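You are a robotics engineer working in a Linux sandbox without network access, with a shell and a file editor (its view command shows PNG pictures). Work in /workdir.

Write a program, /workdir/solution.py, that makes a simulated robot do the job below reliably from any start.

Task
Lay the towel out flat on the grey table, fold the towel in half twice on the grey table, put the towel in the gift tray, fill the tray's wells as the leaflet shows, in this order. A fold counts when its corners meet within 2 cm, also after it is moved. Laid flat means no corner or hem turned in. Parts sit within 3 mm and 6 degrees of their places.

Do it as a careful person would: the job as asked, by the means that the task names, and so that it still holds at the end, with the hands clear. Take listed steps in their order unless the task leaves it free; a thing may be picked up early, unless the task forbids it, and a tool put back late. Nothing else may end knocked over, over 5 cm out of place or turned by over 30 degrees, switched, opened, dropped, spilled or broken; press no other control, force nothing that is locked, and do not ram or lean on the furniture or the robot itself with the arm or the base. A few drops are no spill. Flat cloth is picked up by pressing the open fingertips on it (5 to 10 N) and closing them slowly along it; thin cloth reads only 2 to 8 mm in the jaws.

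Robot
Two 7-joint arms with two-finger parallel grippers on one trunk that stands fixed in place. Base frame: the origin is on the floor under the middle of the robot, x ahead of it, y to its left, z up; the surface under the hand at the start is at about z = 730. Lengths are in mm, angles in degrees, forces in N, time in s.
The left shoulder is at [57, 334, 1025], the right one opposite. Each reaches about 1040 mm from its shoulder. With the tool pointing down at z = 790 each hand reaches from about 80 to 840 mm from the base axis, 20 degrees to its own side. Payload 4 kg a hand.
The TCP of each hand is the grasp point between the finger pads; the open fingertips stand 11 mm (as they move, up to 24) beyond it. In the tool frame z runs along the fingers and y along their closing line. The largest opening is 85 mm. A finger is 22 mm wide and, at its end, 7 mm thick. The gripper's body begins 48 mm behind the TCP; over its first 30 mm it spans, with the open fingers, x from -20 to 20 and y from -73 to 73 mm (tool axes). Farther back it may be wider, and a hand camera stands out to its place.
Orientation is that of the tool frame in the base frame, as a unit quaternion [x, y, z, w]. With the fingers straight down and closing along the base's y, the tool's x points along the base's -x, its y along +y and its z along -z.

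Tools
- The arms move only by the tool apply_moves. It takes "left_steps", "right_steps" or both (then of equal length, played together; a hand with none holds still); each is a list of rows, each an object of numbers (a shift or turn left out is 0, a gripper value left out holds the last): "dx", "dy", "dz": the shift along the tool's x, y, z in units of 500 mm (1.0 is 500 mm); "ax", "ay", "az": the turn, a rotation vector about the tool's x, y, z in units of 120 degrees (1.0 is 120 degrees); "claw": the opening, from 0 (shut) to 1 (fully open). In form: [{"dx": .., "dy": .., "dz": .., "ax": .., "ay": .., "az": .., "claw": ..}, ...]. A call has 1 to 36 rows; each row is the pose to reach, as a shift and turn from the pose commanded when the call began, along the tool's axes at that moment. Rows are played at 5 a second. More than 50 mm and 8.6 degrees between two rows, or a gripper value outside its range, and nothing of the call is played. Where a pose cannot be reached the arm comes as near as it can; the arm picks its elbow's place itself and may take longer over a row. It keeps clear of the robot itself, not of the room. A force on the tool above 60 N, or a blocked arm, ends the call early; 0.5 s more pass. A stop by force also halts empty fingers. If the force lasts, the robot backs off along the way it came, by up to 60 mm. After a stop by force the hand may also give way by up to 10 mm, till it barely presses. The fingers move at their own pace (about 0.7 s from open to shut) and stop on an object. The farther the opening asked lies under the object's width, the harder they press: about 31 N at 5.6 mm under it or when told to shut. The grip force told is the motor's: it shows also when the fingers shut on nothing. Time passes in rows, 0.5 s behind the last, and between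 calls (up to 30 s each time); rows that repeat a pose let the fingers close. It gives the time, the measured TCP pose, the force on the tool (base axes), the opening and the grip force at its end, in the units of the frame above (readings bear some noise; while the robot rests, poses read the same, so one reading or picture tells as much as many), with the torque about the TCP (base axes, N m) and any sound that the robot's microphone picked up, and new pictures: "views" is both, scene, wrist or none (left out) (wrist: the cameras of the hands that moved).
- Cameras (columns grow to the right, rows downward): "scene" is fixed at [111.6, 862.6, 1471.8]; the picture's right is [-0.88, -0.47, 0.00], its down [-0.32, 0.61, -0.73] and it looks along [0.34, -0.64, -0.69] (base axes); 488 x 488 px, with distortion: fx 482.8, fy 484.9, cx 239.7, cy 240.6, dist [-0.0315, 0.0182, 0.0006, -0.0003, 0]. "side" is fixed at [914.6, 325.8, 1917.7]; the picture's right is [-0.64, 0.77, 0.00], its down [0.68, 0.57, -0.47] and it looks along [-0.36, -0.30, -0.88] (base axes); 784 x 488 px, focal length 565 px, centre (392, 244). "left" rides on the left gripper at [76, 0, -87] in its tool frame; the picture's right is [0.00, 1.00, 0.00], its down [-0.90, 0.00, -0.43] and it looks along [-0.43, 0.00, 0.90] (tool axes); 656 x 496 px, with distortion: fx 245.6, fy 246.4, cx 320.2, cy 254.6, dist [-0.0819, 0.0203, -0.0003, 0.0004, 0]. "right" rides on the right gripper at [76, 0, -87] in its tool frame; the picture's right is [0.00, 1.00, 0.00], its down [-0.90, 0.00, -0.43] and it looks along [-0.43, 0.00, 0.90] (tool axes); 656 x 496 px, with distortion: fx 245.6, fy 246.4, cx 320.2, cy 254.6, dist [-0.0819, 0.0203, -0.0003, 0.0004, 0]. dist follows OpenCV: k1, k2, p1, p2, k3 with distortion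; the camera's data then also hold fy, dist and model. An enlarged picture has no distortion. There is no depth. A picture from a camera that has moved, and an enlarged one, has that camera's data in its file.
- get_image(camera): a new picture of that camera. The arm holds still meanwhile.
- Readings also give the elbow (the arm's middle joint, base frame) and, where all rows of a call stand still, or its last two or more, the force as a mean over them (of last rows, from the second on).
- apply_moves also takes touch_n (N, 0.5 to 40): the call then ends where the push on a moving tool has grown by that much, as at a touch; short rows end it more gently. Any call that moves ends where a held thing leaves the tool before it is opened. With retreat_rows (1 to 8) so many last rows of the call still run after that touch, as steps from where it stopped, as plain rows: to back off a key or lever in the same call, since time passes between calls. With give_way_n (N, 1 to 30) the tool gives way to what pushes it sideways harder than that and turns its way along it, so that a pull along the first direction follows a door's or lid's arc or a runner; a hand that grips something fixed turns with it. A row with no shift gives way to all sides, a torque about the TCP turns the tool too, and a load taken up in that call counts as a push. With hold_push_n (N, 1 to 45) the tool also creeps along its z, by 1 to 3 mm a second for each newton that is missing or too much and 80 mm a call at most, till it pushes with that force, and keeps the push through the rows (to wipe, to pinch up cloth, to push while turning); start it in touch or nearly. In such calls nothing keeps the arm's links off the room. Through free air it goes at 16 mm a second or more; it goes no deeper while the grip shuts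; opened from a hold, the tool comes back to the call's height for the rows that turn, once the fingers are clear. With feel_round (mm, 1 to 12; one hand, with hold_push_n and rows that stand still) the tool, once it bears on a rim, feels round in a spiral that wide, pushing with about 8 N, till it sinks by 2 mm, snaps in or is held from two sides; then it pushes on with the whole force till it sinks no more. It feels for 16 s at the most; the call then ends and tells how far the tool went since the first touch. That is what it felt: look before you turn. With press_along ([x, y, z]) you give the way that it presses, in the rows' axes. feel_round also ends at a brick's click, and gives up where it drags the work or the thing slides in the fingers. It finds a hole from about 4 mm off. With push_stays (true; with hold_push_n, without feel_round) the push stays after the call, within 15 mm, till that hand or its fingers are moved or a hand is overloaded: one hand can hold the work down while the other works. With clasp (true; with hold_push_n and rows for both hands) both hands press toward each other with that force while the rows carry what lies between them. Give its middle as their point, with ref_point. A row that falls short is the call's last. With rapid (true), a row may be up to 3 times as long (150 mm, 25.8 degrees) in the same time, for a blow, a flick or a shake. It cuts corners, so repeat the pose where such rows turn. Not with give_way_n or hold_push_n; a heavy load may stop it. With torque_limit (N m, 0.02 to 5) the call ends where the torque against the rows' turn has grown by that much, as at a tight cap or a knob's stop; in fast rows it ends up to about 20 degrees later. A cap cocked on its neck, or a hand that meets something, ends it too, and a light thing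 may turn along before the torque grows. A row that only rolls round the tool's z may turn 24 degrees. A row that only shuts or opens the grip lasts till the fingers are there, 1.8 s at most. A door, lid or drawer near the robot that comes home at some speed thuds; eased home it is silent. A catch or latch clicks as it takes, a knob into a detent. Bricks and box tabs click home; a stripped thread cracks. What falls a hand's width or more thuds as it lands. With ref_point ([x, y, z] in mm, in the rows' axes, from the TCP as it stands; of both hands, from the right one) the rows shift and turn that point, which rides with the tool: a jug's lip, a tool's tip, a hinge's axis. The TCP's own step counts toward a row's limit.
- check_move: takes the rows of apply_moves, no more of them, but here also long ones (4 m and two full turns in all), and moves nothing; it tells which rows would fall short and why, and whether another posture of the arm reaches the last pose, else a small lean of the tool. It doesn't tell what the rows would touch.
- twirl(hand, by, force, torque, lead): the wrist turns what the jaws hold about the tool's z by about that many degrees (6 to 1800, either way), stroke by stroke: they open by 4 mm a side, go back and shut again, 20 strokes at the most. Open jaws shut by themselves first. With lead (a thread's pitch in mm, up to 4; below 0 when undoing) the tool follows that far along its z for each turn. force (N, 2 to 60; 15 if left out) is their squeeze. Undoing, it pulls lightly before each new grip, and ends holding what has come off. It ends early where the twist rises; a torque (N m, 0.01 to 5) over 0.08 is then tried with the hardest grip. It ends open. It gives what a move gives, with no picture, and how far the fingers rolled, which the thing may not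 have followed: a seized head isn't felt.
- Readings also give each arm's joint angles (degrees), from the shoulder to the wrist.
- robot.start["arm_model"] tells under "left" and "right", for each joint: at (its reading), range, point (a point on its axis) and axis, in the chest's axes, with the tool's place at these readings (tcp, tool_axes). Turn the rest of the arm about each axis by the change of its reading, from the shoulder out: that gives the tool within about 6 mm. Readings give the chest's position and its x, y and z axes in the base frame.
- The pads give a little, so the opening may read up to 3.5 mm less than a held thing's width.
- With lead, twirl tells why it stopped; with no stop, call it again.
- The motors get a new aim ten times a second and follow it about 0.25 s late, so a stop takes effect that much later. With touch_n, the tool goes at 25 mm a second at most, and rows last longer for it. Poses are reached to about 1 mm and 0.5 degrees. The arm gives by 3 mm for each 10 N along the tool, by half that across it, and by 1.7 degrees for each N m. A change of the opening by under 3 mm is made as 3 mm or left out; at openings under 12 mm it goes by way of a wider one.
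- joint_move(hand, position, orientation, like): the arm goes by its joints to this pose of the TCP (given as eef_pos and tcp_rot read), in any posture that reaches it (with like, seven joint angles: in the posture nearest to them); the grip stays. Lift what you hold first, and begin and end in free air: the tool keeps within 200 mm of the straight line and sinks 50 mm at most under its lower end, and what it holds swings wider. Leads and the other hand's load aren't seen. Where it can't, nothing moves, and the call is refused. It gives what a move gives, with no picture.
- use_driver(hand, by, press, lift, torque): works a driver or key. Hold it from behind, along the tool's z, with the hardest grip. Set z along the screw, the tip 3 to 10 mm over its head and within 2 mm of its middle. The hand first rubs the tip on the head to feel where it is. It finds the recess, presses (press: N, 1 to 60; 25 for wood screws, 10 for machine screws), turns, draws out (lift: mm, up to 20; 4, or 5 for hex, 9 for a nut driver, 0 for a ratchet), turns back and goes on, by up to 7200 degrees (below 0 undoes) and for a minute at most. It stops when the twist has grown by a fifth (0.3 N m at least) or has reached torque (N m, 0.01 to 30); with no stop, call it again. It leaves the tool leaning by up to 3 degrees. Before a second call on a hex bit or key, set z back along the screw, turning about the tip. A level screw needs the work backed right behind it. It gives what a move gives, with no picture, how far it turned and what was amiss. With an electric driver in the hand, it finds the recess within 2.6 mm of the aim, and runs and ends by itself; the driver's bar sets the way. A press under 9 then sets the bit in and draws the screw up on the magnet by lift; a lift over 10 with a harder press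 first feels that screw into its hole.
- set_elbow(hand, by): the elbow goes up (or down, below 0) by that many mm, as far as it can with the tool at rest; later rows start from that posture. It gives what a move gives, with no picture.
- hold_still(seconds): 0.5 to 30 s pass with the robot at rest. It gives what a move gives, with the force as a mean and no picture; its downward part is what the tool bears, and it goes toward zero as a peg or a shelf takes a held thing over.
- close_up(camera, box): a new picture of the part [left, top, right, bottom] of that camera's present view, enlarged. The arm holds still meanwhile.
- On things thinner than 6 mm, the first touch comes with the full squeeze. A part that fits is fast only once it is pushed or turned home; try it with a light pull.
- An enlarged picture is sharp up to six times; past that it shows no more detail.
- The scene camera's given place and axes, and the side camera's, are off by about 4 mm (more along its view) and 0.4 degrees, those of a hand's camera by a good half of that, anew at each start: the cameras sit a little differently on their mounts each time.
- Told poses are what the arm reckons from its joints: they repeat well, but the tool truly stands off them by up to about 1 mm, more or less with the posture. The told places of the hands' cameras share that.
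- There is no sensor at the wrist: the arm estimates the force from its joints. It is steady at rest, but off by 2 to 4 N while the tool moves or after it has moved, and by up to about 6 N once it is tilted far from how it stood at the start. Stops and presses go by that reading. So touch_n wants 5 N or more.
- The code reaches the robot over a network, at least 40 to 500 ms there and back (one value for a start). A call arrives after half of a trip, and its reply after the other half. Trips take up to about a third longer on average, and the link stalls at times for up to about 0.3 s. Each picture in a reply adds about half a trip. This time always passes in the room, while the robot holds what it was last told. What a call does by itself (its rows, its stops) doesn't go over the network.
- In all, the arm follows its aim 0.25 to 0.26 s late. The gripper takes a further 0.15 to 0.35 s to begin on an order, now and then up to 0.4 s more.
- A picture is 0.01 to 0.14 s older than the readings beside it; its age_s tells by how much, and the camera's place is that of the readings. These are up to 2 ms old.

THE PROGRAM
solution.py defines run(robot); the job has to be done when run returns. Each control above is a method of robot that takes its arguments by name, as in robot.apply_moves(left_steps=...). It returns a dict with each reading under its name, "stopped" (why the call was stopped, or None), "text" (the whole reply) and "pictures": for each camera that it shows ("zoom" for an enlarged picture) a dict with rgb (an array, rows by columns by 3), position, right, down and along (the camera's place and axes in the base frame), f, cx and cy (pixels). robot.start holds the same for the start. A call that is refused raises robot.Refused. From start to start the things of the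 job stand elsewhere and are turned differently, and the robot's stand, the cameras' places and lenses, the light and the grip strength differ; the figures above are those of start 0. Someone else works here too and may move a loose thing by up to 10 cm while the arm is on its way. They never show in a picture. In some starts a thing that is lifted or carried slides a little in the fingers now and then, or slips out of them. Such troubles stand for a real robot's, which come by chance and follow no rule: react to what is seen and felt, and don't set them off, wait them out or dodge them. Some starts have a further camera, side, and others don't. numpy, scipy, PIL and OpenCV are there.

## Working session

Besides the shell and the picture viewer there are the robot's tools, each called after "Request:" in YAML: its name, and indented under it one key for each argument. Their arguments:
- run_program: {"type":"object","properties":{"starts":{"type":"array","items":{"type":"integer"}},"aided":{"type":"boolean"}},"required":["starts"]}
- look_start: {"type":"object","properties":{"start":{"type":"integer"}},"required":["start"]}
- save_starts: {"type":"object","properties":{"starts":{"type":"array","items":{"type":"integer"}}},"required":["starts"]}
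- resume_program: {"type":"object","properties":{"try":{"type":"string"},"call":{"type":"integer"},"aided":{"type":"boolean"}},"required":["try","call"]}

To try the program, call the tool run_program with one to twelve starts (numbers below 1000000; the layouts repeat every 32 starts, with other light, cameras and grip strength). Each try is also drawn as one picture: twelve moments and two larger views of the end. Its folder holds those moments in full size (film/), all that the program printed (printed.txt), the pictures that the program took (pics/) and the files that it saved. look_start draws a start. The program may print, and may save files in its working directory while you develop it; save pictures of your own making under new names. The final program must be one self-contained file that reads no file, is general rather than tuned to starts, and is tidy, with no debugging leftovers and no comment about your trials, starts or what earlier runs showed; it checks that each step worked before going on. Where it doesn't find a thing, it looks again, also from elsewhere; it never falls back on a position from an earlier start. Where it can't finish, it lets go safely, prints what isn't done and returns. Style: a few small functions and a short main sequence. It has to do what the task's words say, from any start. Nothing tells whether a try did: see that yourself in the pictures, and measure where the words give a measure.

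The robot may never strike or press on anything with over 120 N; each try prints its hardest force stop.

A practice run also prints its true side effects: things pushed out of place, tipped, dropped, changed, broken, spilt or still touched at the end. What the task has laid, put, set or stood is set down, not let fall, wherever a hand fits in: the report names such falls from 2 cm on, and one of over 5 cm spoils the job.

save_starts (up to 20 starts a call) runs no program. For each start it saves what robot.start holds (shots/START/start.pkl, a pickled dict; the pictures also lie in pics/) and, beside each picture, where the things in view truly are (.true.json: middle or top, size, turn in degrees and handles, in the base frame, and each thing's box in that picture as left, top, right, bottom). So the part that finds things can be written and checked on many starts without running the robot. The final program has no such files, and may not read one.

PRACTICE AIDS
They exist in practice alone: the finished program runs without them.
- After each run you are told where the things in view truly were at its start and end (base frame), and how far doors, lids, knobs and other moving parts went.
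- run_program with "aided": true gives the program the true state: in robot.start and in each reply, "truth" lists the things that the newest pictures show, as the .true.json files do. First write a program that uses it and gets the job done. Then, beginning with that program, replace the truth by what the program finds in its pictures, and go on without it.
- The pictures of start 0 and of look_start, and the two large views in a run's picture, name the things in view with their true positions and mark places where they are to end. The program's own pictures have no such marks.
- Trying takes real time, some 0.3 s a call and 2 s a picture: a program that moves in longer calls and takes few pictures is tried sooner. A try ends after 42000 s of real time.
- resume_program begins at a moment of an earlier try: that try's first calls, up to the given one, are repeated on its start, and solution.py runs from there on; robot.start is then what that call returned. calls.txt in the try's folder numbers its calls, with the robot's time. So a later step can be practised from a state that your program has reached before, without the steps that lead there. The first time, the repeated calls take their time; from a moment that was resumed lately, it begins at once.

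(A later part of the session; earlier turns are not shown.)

View /workdir/dev/m.png

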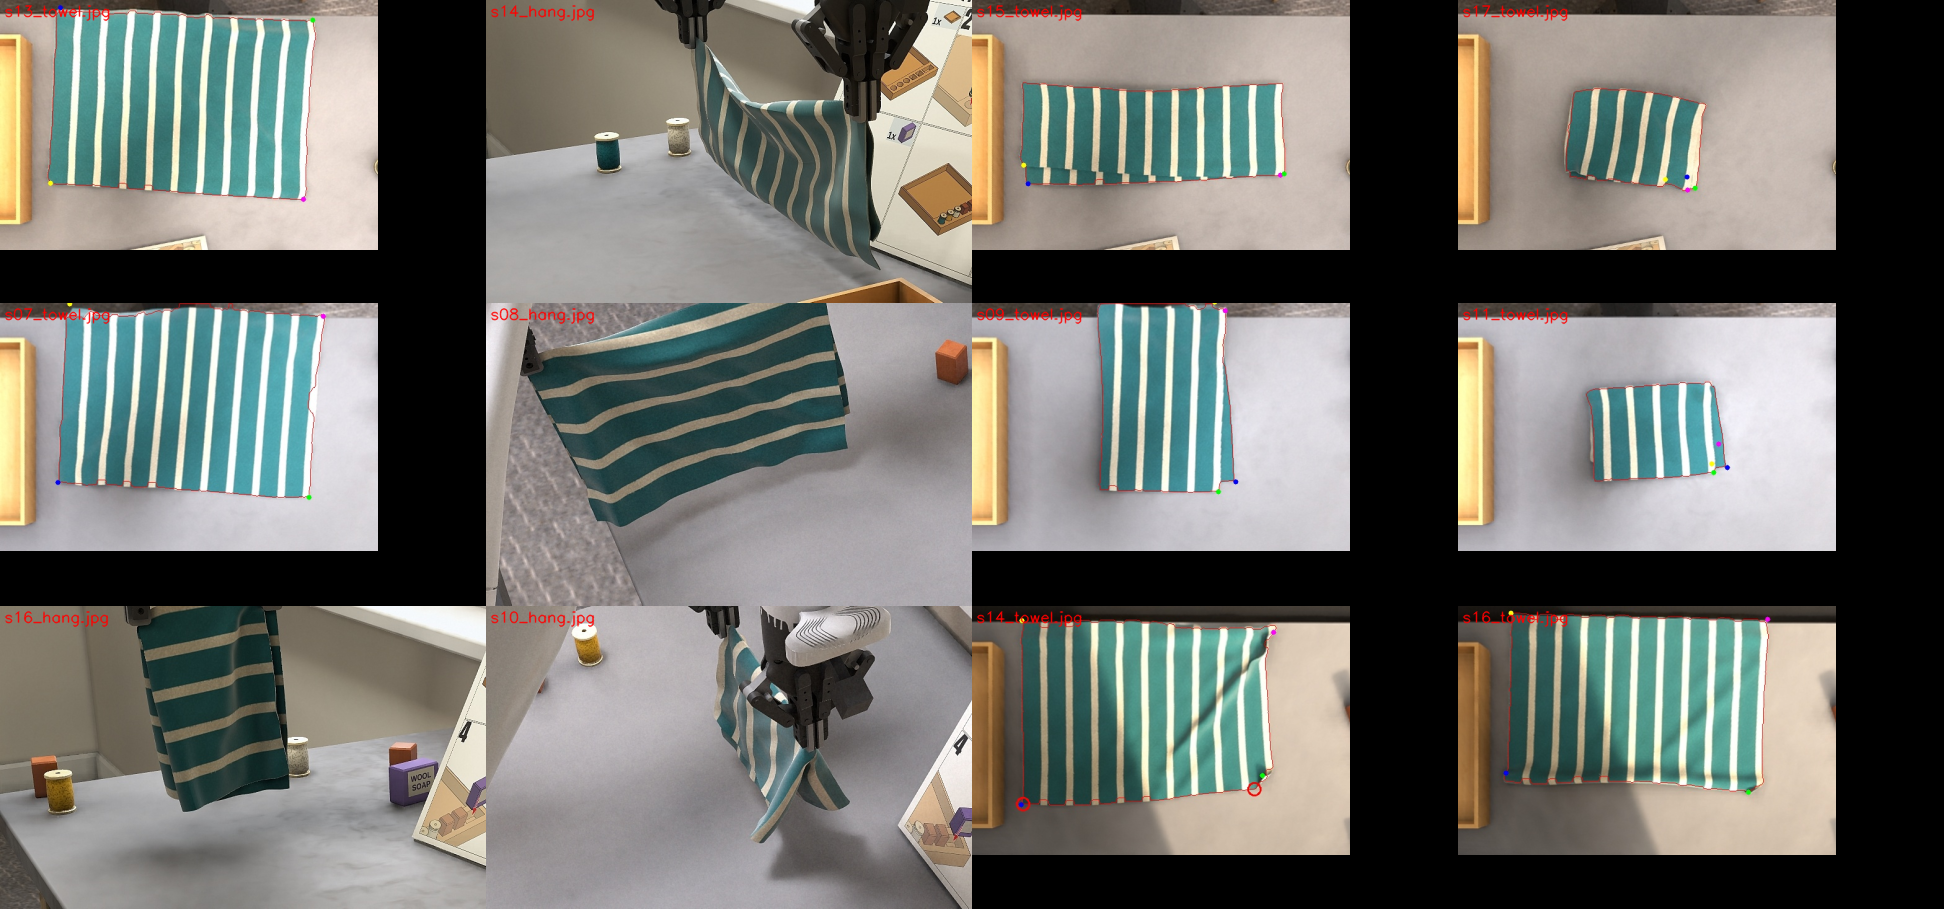

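```bash
cd /workdir && ls . src dev runs 2>/dev/null | head -100 && cat src/a_core.py src/b_site.py
```

```text
.:
dev
pics
runs
shots
solution.py
src
start0

dev:
base.py
build.sh
dbg.py
e1.py
e2.py
e3.py
e4.py
e5.py
kin.py
m.png
m1.png
m2.png
mont.py
summ.py
summ.txt
summ2.py
t1.py
t2.py
t3.py
t4.py
tm.py
x1.py

runs:
003_start0
004_start0
004_start6
005_start0
006_start0
006_start32
007_start0
008_start0
009_start0
010_start0
011_start0
012_start0
013_start0
014_start0
015_start0
016_start1
016_start11
016_start12
016_start13
016_start15
016_start17
016_start2
016_start23
016_start27
016_start3
016_start6
016_start8
017_start1
017_start11
017_start12
017_start17
017_start19
017_start2
018_start1
018_start12
018_start17
018_start19
018_start2
018_start4

src:
a_core.py
b_site.py
c_cloth.py
d_seeparts.py
e_parts.py
"""Lays the towel out, folds it twice, puts it in the gift tray and fills the tray's wells.

Lengths are in mm and angles in degrees, in the base frame. A pose is the array
[x, y, z, yaw, lean along x, lean along y] of a hand whose fingers point down.
"""
import itertools

import cv2
import numpy as np
from scipy import ndimage, optimize
from scipy.spatial.transform import Rotation

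BOTH = ("left", "right")
SIDE = {"left": 1, "right": -1}
SHOULDER = {"left": np.array([57, 334, 1025]), "right": np.array([57, -334, 1025])}
WRIST = 310                  # from the wrist's middle to the TCP
REACH = (265, 722)           # from the shoulder to the wrist's middle
TIP = 24.5                   # nearly shut fingertips stand this far beyond the TCP
TABLE = 730
X, Y = np.array([1., 0.]), np.array([0., 1.])


class Failed(Exception):
    """A step did not work out."""


# ---------------------------------------------------------------- geometry

def unit(v):
    return np.asarray(v, float) / max(np.linalg.norm(v), 1e-9)


def length(v):
    return np.linalg.norm(v, axis=-1)


def heading(angle):
    return np.array([np.cos(np.radians(angle)), np.sin(np.radians(angle))])


def bearing(v):
    return np.degrees(np.arctan2(v[1], v[0]))


def across(v):
    return np.array([-v[1], v[0]])


def turning(angle):
    return np.array([heading(angle), heading(angle + 90)]).T


def nearest(angle, to, period=360):
    """The angle, less whole periods, that is nearest to another."""
    return to + (angle - to + period / 2) % period - period / 2


def pose(xy, z, yaw=0., lean=(0., 0.)):
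    return np.array([xy[0], xy[1], z, yaw, lean[0], lean[1]], float)


def shifted(p, xy=(0, 0), z=0):
    return p + pose(xy, z)


def leaning(lean):
    return Rotation.from_rotvec([lean[1], -lean[0], 0], degrees=True)


def axes(p):
    """The tool's x, y and z at a pose, as columns."""
    turn = leaning(p[4:]) * Rotation.from_euler("z", p[3], degrees=True)
    return turn.as_matrix() @ np.diag([-1., 1., -1.])


def in_reach(hand, p, way=None):
    """The pose, leaning no more than the arm needs to get there (along a given way, or radially)."""
    way = unit(p[:2] - SHOULDER[hand][:2]) if way is None else way
    for angle in sorted(range(-44, 45, 2), key=abs):
        q = p + pose((0, 0), 0, 0, way * angle)
        wrist = q[:3] - WRIST * axes(q)[:, 2] - SHOULDER[hand]
        if length(wrist[:2]) > REACH[0] and length(wrist) < REACH[1]:
            return q
    return p


def easy_yaw(hand, xy):
    """The yaw in the middle of the wrist's range, with the camera facing away from the shoulder."""
    return bearing(np.subtract(xy[:2], SHOULDER[hand][:2])) + 180 * SIDE[hand]


def maximise(score, start, step):
    options = {"initial_simplex": np.vstack([start, start + step * np.eye(len(start))]), "xatol": .02, "maxfev": 400}
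    return optimize.minimize(lambda v: -score(v), start, method="Nelder-Mead", options=options).x


# ---------------------------------------------------------------- pictures

def project(cam, points):
    """Pixels of points in a picture."""
    v = np.asarray(points, float) - cam["position"]
    depth = np.maximum(v @ cam["along"], 1)
    x, y = v @ cam["right"] / depth, v @ cam["down"] / depth
    k1, k2 = cam.get("dist", (0, 0))[:2]
    r2 = x * x + y * y
    gain = 1 + k1 * r2 + k2 * r2 * r2
    return np.stack([cam["cx"] + cam["f"] * gain * x, cam["cy"] + cam.get("fy", cam["f"]) * gain * y], -1)


def shades(cam, image, xy, z):
    """Values of an image made from a picture, at places on a level plane."""
    pixel = project(cam, np.column_stack([xy, np.broadcast_to(z, len(xy))]))
    return ndimage.map_coordinates(image, pixel.T[::-1], order=1, mode="nearest")


class Plan:
    """A picture as seen from straight above on a level plane; columns run along x, rows along y."""

    def __init__(self, cam, low, high, z, scale=1.):
        self.cam, self.low, self.z, self.scale = cam, np.asarray(low, float), z, scale
        x, y = np.meshgrid(*(np.arange(a, b, 1 / scale) for a, b in zip(low, high)))
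        self.xy = np.dstack([x, y])
        pixel = project(cam, np.dstack([x, y, np.full_like(x, z)])).astype(np.float32)
        self.rgb = cv2.remap(cam["rgb"], pixel, None, cv2.INTER_LINEAR, borderMode=cv2.BORDER_REPLICATE)
        self.seen = ((pixel >= 0) & (pixel < cam["rgb"].shape[1::-1])).all(-1)

    def places(self, pixels):
        return self.low + np.reshape(pixels, (-1, 2)) / self.scale

    def at(self, image, xy):
        """Values of an image of this plan at places."""
        pixel = (np.asarray(xy) - self.low) * self.scale
        return ndimage.map_coordinates(image.astype(np.float32), [pixel[..., 1], pixel[..., 0]], order=1)


def tints(rgb, grey=None):
    """Log brightness, and the log of red and blue over green, all against the table's grey."""
    r, g, b = np.moveaxis(np.log(cv2.GaussianBlur(rgb.astype(np.float32), (0, 0), .8) + 6), -1, 0)
    maps = np.array([g, r - g, b - g])
    if grey is None:
        grey = (abs(maps[1]) < .3) & (abs(maps[2]) < .3) & (g > np.log(50))
    return maps - np.median(maps[:, grey], axis=1)[:, None, None]


def disc(radius):
    return cv2.getStructuringElement(cv2.MORPH_ELLIPSE, (2 * int(radius) + 1,) * 2)


def morph(image, operation, radius):
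    if image.dtype == bool:
        return cv2.morphologyEx(image.astype(np.uint8), operation, disc(radius)) > 0
    return cv2.morphologyEx(image, operation, disc(radius))


def blobs(mask, least=1):
    """The connected patches of a mask, largest first."""
    count, labels, stats, _ = cv2.connectedComponentsWithStats(mask.astype(np.uint8))
    order = sorted(range(1, count), key=lambda i: -stats[i, cv2.CC_STAT_AREA])
    return [labels == i for i in order[:12] if stats[i, cv2.CC_STAT_AREA] >= least]


def outline(mask):
    found, _ = cv2.findContours(mask.astype(np.uint8), cv2.RETR_EXTERNAL, cv2.CHAIN_APPROX_NONE)
    return max(found, key=cv2.contourArea)[:, 0]


# ---------------------------------------------------------------- the robot

class Hands:
    """Moves the two hands through poses and takes pictures with their cameras."""

    def __init__(self, robot):
        self.robot, self.now = robot, robot.start
        self.aim, self.lens = {}, {}
        for hand in BOTH:
            wrist_turn = SIDE[hand] * self.now[hand + "_joint angles"][6]
            self.aim[hand] = self.measured(hand, easy_yaw(hand, self.now[hand + "_eef_pos"]) - wrist_turn)

    def measured(self, hand, near_yaw):
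        turn = Rotation.from_quat(self.now[hand + "_tcp_rot"])
        z = turn.apply([0, 0, 1])
        lean = unit(z[:2]) * np.degrees(np.arccos(np.clip(-z[2], -1, 1)))
        yaw = bearing((leaning(lean).inv() * turn).apply([-1, 0, 0]))
        return np.array([*self.now[hand + "_eef_pos"], nearest(yaw, near_yaw), *lean])

    def width(self, hand):
        return self.now[hand + "_width"]

    def force(self, hand):
        return np.array(self.now[hand + "_contact_force"])

    def move(self, ways, step=45, claw=None, wait=0, **options):
        """Leads hands through their lists of poses in step; returns why they stopped early, or None."""
        ways = {hand: np.vstack([self.aim[hand], way]) for hand, way in ways.items()}
        rows = {hand: [] for hand in ways}
        for k in range(1, len(next(iter(ways.values())))):
            legs = [way[k] - way[k - 1] for way in ways.values()]
            count = max(max(length(d[:3]) / step, length(d[3:]) / 8) for d in legs)
            for hand, way in ways.items():
                rows[hand] += list(np.linspace(way[k - 1], way[k], max(1, int(np.ceil(count))) + 1)[1:])
        rows = {hand: part + part[-1:] * wait for hand, part in rows.items()}
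        for first in range(0, len(next(iter(rows.values()))), 36):
            stopped = self.play({hand: part[first:first + 36] for hand, part in rows.items()}, claw, options)
            if stopped:
                return stopped

    def play(self, rows, claw, options):
        steps = {hand + "_steps": [self.row(hand, p, claw) for p in part] for hand, part in rows.items()}
        self.now = self.robot.apply_moves(**steps, **options)
        reached = {hand: self.measured(hand, (self.aim[hand][3] + part[-1][3]) / 2) for hand, part in rows.items()}
        off = [reached[hand] - part[-1] for hand, part in rows.items()]
        short = any(length(d[:3]) > 12 or length(d[3:]) > 4 for d in off)
        astray = self.now["stopped"] or short or "hold_push_n" in options
        self.aim.update(reached if astray else {hand: part[-1] for hand, part in rows.items()})
        return self.now["stopped"] or ("fell short" if short else None)

    def row(self, hand, p, claw):
        frame = axes(self.aim[hand])
        shift = frame.T @ (p[:3] - self.aim[hand][:3]) / 500
        turn = Rotation.from_matrix(frame.T @ axes(p)).as_rotvec(degrees=True) / 120
        row = dict(zip(("dx", "dy", "dz", "ax", "ay", "az"), map(float, [*shift, *turn])))
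        return row if claw is None else {**row, "claw": min(1., claw / 85)}

    def grip(self, which, claw):
        """Opens or shuts the fingers and waits till they stand still."""
        self.move({hand: self.aim[hand] for hand in which}, claw=claw, wait=3)
        for _ in range(3):
            before = [self.width(hand) for hand in which]
            if all(abs(width - claw) < 4 for width in before):
                return
            self.move({hand: self.aim[hand] for hand in which})
            if np.allclose(before, [self.width(hand) for hand in which], atol=.5):
                return

    def shift(self, which, xy=(0, 0), z=0, **options):
        return self.move({hand: shifted(self.aim[hand], xy, z) for hand in which}, **options)

    def travel(self, goals, height=TABLE + 130, claw=None):
        """Up to a safe height, over to the goals and down to them."""
        ways = {}
        for hand, goal in goals.items():
            start = self.aim[hand]
            ways[hand] = [in_reach(hand, shifted(start, z=max(0, height - start[2]))),
                          in_reach(hand, shifted(goal, z=max(0, height - goal[2]))), goal]
        return self.move(ways, claw=claw)

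    def look(self, hand, low, high, height, z=TABLE):
        """An enlarged picture of a rectangle from a camera this high; the other hand stands aside."""
        middle, other = (np.asarray(low) + high) / 2, BOTH[hand == "left"]
        goals = {hand: in_reach(hand, pose(middle + (.15 * height - 76) * X, TABLE + height - 87, 180 * SIDE[hand]))}
        if (self.aim[other][1] - middle[1]) * SIDE[other] < 380:
            aside = np.array([380, middle[1] + 400 * SIDE[other]])
            goals[other] = in_reach(other, pose(aside, TABLE + 260, 180 * SIDE[other]))
        self.travel(goals, claw=85)
        return self.zoom(hand, low, high, z)

    def picture(self, hand):
        cam = self.robot.get_image(camera=hand)["pictures"][hand]
        self.lens[hand] = cam, self.measured(hand, 0)
        return cam

    def zoom(self, hand, low, high, z):
        """An enlarged picture of a level rectangle."""
        if hand not in self.lens:
            self.picture(hand)
        cam, then = self.lens[hand]
        here = self.measured(hand, 0)
        corners = np.array([[x, y, z] for x in (low[0], high[0]) for y in (low[1], high[1])])
        pixels = project(cam, (corners - here[:3]) @ axes(here) @ axes(then).T + then[:3])
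        size = np.array(cam["rgb"].shape[1::-1])
        half = size * min(.5, max(np.ptp(pixels, axis=0) / size) / 2)
        middle = np.clip((pixels.min(0) + pixels.max(0)) / 2, half, size - half)
        box = [int(v) for v in (*(middle - half), *(middle + half))]
        return self.robot.close_up(camera=hand, box=box)["pictures"]["zoom"]

# ---------------------------------------------------------------- the table and the tray

TRAY = np.array([282, 286])
RIM, TRAY_FLOOR = TABLE + 30, TABLE + 5
SPOOLS = ("teal", "yellow", "cream")
SIZE = {"cedar": (28, 28, 44), "soap": (54, 26, 45), **{name: (30, 30, 46) for name in SPOOLS}}
WELL_ROW = -114              # the leaflet's wells, from the tray's middle, in the order of filling
WELLS = (("teal", -112.5), ("yellow", -71.5), ("cream", -30.5), ("cedar", 9.5), ("cedar", 48.5), ("soap", 100.5))
BED = np.array([0, 26])      # middle of the towel's compartment, from the tray's middle


class Site:
    """Where the tray and the free part of the table beside it are."""

    def __init__(self, hands):
        for x, y in ((480, -300), (560, -80), (480, -520)):
            hands.travel({"right": in_reach("right", pose((x, y), TABLE + 400, -180)),
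                          "left": in_reach("left", pose((440, y + 620), TABLE + 400, 180))}, TABLE + 300, claw=85)
            match, self.tray = tray_in(hands.picture("right"), (120, -980), (900, 330))
            if match > 1.1:
                break
        else:
            raise Failed("the gift tray was not found")
        self.right, self.far = self.tray[1] + TRAY[1] / 2, self.tray[0] + TRAY[0] / 2 + 15
        hands.move({"left": in_reach("left", pose((self.tray[0], self.right + 450), TABLE + 400, 180))})
        plan = Plan(hands.picture("left"), (self.far - 430, self.right + 30), (self.far, self.right + 850), TABLE, .5)
        self.near = first_edge(plan, 0, -1, self.far - 300, slice(0, 250))
        self.left = first_edge(plan, 1, 1, self.right + 600, slice(70, None))
        self.middle = np.array([(self.near + self.far) / 2, self.right + 245])

    def in_tray(self, xy):
        """A place given from the tray's middle along its sides."""
        return self.tray[:2] + turning(self.tray[2]) @ xy


def well_rim(k):
    """Points on a well's rim, from the tray's middle, with their outward normals."""
    name, x = WELLS[k]
    half = np.array(SIZE[name][:2]) / 2 + .5
    if name in SPOOLS:
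        normals = heading(np.arange(0, 360, 9)).T
        return (x, WELL_ROW) + half * normals, normals
    sides = [(n, t) for n in (X, Y, -X, -Y) for t in np.linspace(-.8, .8, 10)]
    return np.array([(x, WELL_ROW) + half * (n + t * across(n)) for n, t in sides]), np.array([n for n, _ in sides])


def tray_in(cam, low, high):
    """Rough middle and turn of the tray within a rectangle, with the match: a wooden square with a row of holes."""
    plan = Plan(cam, low, high, RIM, .5)
    bright, red, blue = tints(plan.rgb)
    wood, best = np.clip(red - blue, 0, .35) * plan.seen, (0, None)
    for turn in range(-24, 25, 3):
        x, y = np.meshgrid(np.arange(-170, 171, 2), np.arange(-170, 171, 2))
        x, y = np.moveaxis(np.dstack([x, y]) @ turning(turn), -1, 0)
        square = (abs(x) < TRAY[0] / 2) & (abs(y) < TRAY[1] / 2)
        strip = (abs(x) < TRAY[0] / 2 - 4) & (abs(y - WELL_ROW) < 24)
        holes = sum(length(np.dstack([(x - at) / SIZE[name][0], (y - WELL_ROW) / SIZE[name][1]])) < .55
                    for name, at in WELLS)
        match = cv2.matchTemplate(wood, square.astype(np.float32), cv2.TM_CCOEFF_NORMED)
        pattern = (strip * (holes[strip].mean() - holes)).astype(np.float32)
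        match += np.clip(cv2.matchTemplate(bright, pattern, cv2.TM_CCORR) / (pattern ** 2).sum(), 0, .3) * 2
        _, score, _, at = cv2.minMaxLoc(match)
        if score > best[0]:
            best = score, np.array([*(plan.places(at)[0] + 170), turn])
    return best


def fit_wells(cam, tray, first=0):
    """The tray's middle and turn from the rims of the empty wells, with their contrast."""
    rims, normals = map(np.vstack, zip(*(well_rim(k) for k in range(first, len(WELLS)))))
    middle, bright = rims.mean(0), tints(cam["rgb"], np.ones(cam["rgb"].shape[:2], bool))[0]

    def contrast(v, gap):
        ring = [v[:2] + (rims - middle + side * normals) * (1 + v[3] / 100) @ turning(v[2]).T for side in (gap, -gap)]
        outer, inner = (shades(cam, bright, xy, RIM) for xy in ring)
        return np.tanh(6 * (outer - inner)).mean()

    v = np.array([*(tray[:2] + turning(tray[2]) @ middle), tray[2], 0])
    for gap in (5, 2, .8):
        v = maximise(lambda u: contrast(u, gap), v, gap / 2)
    return np.array([*(v[:2] - turning(v[2]) @ middle), v[2]]), contrast(v, 1.5)


def first_edge(plan, axis, way, start, band):
    """Where the table ends: the first long straight edge met when going from a start along an axis."""
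    maps = tints(plan.rgb)
    steps = np.gradient(maps[:, band] if axis == 0 else maps[:, :, band], axis=2 - axis)
    strength = abs(np.median(steps, axis=1 + axis)).sum(0)
    places = plan.xy[0, :, 0] if axis == 0 else plan.xy[:, 0, 1]
    strength[(places - start) * way < 0] = 0
    peaks = (strength > .35 * strength.max()) & (strength == ndimage.maximum_filter1d(strength, 7))
    return way * min(way * places[peaks])
```

```bash
cd /workdir && cat src/c_cloth.py
```

```text
# ---------------------------------------------------------------- seeing the towel

TOWEL = np.array([293, 410])
ON_CLOTH = TABLE + TIP       # the TCP's height where the fingertips bear lightly on one layer


class Towel:
    """The towel's outline on a level plane."""

    def __init__(self, cam, low, high, z=TABLE + 3):
        self.plan = Plan(cam, low, high, z)
        bright, red, blue = tints(self.plan.rgb)
        teal = morph((red < -.3) & (blue > -.25) & self.plan.seen, cv2.MORPH_OPEN, 1)
        bodies = blobs(morph(teal, cv2.MORPH_CLOSE, 11), 5000)
        if not bodies:
            raise Failed("the towel was not found")
        stripes = (morph(bright, cv2.MORPH_TOPHAT, 14) > .13) & (bright > .12) & (blue > -.35)
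        mask = bodies[0] & teal | stripes & morph(bodies[0], cv2.MORPH_DILATE, 22)
        mask = morph(morph(mask, cv2.MORPH_CLOSE, 3), cv2.MORPH_OPEN, 2) | morph(bodies[0], cv2.MORPH_ERODE, 4)
        self.mask = ndimage.binary_fill_holes(blobs(mask)[0])
        self.teal = teal & self.mask
        self.ring = self.plan.places(outline(self.mask))
        self.middle = self.plan.xy[self.mask].mean(0)
        self.area = self.mask.sum()

    def cover(self, xy):
        return self.plan.at(self.mask, xy).mean()

    def tips(self):
        hull = cv2.convexHull(self.ring.astype(np.float32))
        return cv2.approxPolyDP(hull, 5, True)[:, 0].astype(float)

    def hem(self, tip, along, inward):
        """From 0 to 1: how much the outline from a tip on looks like a long hem, which the stripes meet squarely."""
        line = tip + np.arange(10, 110, 2)[:, None] * along
        edge = self.cover(line + 14 * inward) - self.cover(line - 14 * inward)
        inside = np.vstack([line + depth * inward for depth in (15, 25, 35)])
        changes = [np.mean((self.plan.at(self.teal, inside + 2 * way) - self.plan.at(self.teal, inside - 2 * way)) ** 2)
                   for way in (along, inward)]
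        return max(edge, 0) * max(changes[0] - changes[1], 0) / (sum(changes) + .01)

    def box(self):
        """The smallest rectangle round the outline: middle, sides and the bearing of the side nearest to x."""
        turn = nearest(cv2.minAreaRect(self.ring.astype(np.float32))[2], 0, 90)
        local = self.ring @ turning(turn)
        return turning(turn) @ (local.min(0) + local.max(0)) / 2, np.ptp(local, axis=0), turn


def see_towel(hands, site):
    low, high = (site.near - 20, site.right - 50), (site.far + 30, site.right + 560)
    hand = "left" if site.middle[1] > 0 else "right"
    return Towel(hands.look(hand, low, high, 430), low, high)


# ---------------------------------------------------------------- handling the towel

def facing_out(hand, xy, out):
    """The yaw that turns the camera outward and closes the fingers across that way, if the wrist allows."""
    yaw = nearest(bearing(-out), easy_yaw(hand, xy))
    return yaw if abs(yaw - easy_yaw(hand, xy)) < 160 else nearest(yaw, easy_yaw(hand, xy), 180)


def pair_of(first, second, z):
    """Poses for two hands at two places, the fingers closing across the line between them."""
    out = unit(first - second)
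    if (out[1] if abs(out[1]) > .35 else out[0] * (first + second)[1]) < 0:
        first, second, out = second, first, -out
    return {hand: in_reach(hand, pose(xy, z, facing_out(hand, xy, way)), way)
            for hand, xy, way in (("left", first, out), ("right", second, -out))}


def pinch(hands, spots, opening=48):
    """Presses the fingertips on the cloth and shuts them; returns the hands that hold nothing."""
    hands.travel({hand: shifted(p, z=40) for hand, p in spots.items()}, claw=opening)
    hands.move({hand: [shifted(p, z=20), shifted(p, z=6), shifted(p, z=1), p] for hand, p in spots.items()},
               step=25, wait=1)
    hands.grip(spots, 0)
    return [hand for hand in spots if hands.width(hand) < 1]


def let_go(hands, which, opening=40):
    hands.move({hand: hands.aim[hand] for hand in which}, claw=opening)
    hands.shift(which, z=70, step=25)


def best_tips(towel, clean):
    """Two tips that are likely the ends of a long hem, or else far apart; rather on the side that is clean."""
    def merit(pair):
        a, b = pair
        span, along = length(a - b), unit(b - a)
        hem = max(towel.hem(a, along, inward) + towel.hem(b, -along, inward)
                  for inward in (across(along), -across(along)))
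        return -abs(span - TOWEL[1]) / 60 + (span > 330) * (hem + ((a + b) / 2 - towel.middle) @ clean / 150)

    return max(itertools.combinations(towel.tips(), 2), key=merit)


def spot_at(towel, tip, along, depth=0):
    """Where to pinch close to a tip so that both fingers bear on cloth."""
    patch = np.array([a * along + b * across(along) for a in range(-12, 13, 4) for b in range(-30, 31, 5)])
    near = [tip + (a, b) for a in range(-50, 51, 2) for b in range(-50, 51, 2) if depth <= np.hypot(a, b) < 36 + depth]
    return max(near, key=lambda xy: towel.cover(xy + patch) - .008 * length(xy - tip))


def take_tips(hands, towel, tips):
    along, empty = unit(tips[0] - tips[1]), BOTH
    for depth, twist in ((0, 0), (20, 40), (25, -40)):
        spots = pair_of(*(spot_at(towel, tip, turning(twist) @ along, depth) for tip in tips), ON_CLOTH - 1.5)
        empty = pinch(hands, {hand: spots[hand] + pose((0, 0), 0, twist) for hand in empty})
        if not empty:
            return True
    return False


def abreast(hands, middle, z, gap, lean=(0, 0)):
    """Poses of the hands that hold the cloth, the left one this gap from the right one."""
    return {hand: in_reach(hand, pose(middle + SIDE[hand] * gap / 2, z, nearest(bearing(gap), hands.aim[hand][3], 180), lean))
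            for hand in BOTH}


def together(steps):
    return {hand: [step[hand] for step in steps] for hand in steps[0]}


def stretch(hands):
    """Parts the hands along y till the cloth is taut; returns their distance."""
    span = hands.aim["left"][1] - hands.aim["right"][1]
    hands.move({hand: shifted(hands.aim[hand], Y * SIDE[hand] * max(5, (500 - span) / 2)) for hand in BOTH},
               step=10, touch_n=6)
    return hands.aim["left"][1] - hands.aim["right"][1] - 6


def drag(hands, first, second, by):
    """Slides the towel by pressing on two places."""
    spots = pair_of(first, second, ON_CLOTH)
    hands.travel({hand: shifted(p, z=30) for hand, p in spots.items()}, TABLE + 80, claw=30)
    hands.move({hand: [shifted(p, z=15), shifted(p, z=5), p, shifted(p, by), shifted(p, by, 15)]
                for hand, p in spots.items()}, step=15)


def spread(hands, site, towel, clean):
    """Lifts the towel by two tips, pulls it taut and lays it down; returns the side that trailed."""
    if not take_tips(hands, towel, best_tips(towel, clean)):
        let_go(hands, BOTH)
        return clean
    left, right = (hands.aim[hand][:2] for hand in BOTH)
    span, behind = length(left - right), (towel.middle - left) @ across(left - right) < 0
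    hands.shift(BOTH, z=100, step=35)
    hands.move(abreast(hands, site.middle, TABLE + 370, span * Y), step=35)
    start, span = span, stretch(hands)
    by_hem = start > 320 and 345 < span < 410
    way = -X if by_hem and behind else X
    end = np.array([site.far - 30 if way[0] > 0 else site.near + 5, max(site.middle[1], site.right + 40 + span / 2)])
    path = [(170, 345), (330, 320), (320, 285), (170, 145), (20, 15), (0, 3)]
    if not by_hem:
        path = [(260, 300), (250, 235), (20, 15), (0, 3)]
    hands.move(together([abreast(hands, np.maximum(end - way * back, (200, -1e3)) if up > 200 else end - way * back,
                                 ON_CLOTH + up, span * Y) for back, up in path]), step=30)
    let_go(hands, BOTH)
    if by_hem:
        drag(hands, *(end - 215 * way + side * (span / 2 - 35) * Y for side in (1, -1)), -way * (55 if way[0] < 0 else 70))
    return -way


def fold(hands, towel, way, end, layers):
    """Lifts the towel by the ends of its middle line and lays the hanging halves down along a way."""
    middle, size, turn = towel.box()
    axis = int(abs(way[1]))
    drop, half = size[axis] / 2, turning(turn)[:, 1 - axis] * (size[1 - axis] / 2 - 14)
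    if pinch(hands, pair_of(middle + half, middle - half, ON_CLOTH - 2.5 + layers)):
        let_go(hands, BOTH)
        return False
    gap = hands.aim["left"][:2] - hands.aim["right"][:2]
    gap = across(way) * np.sign(gap @ across(way)) * length(gap)
    hands.move(together([abreast(hands, middle, ON_CLOTH + drop + 25, gap),
                         abreast(hands, end - way * (drop + 55), ON_CLOTH + drop + 25, gap)]), step=25)
    snap('hang', [*(end - way * drop), TABLE + 100], 500)
    path = [(drop + 30, drop - 5, 0), (60, 35, 20), (20, 8, 25), (0, 2, 25)]
    hands.move(together([abreast(hands, end - way * back, ON_CLOTH + up, gap, -way * lean) for back, up, lean in path]), step=25)
    let_go(hands, BOTH, 30)
    return True


def to_tray(hands, site, towel, crease, way):
    """Lifts the folded towel by the middle of its last crease and lays it in the tray along a way."""
    middle, size, turn = towel.box()
    drop, out = abs(size @ crease), turning(turn) @ crease
    xy = middle + out * (drop / 2 - 24)
    yaw = nearest(bearing(out) + 90, easy_yaw("right", xy), 180)
    if pinch(hands, {"right": in_reach("right", pose(xy, ON_CLOTH + 1.5, yaw), across(out))}):
        let_go(hands, ["right"])
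        return False
    end = site.in_tray(BED) + way * (drop / 2 - 12)
    spin = nearest(bearing(way) - bearing(out), easy_yaw("right", end) - yaw)
    hands.move({"right": [in_reach("right", pose(middle, ON_CLOTH + drop + 55, yaw))]}, step=20)
    snap('hang', [*middle, TABLE + 100], 400)
    path = [(drop + 10, drop + 50, 0), (drop + 5, drop - 15, 0), (50, 35, 10), (15, 10, 15), (0, 6, 15)]
    hands.move({"right": [in_reach("right", pose(end - way * back, ON_CLOTH + 5 + up, yaw + spin, -way * lean))
                          for back, up, lean in path]}, step=20)
    let_go(hands, ["right"], 30)
    return True
```

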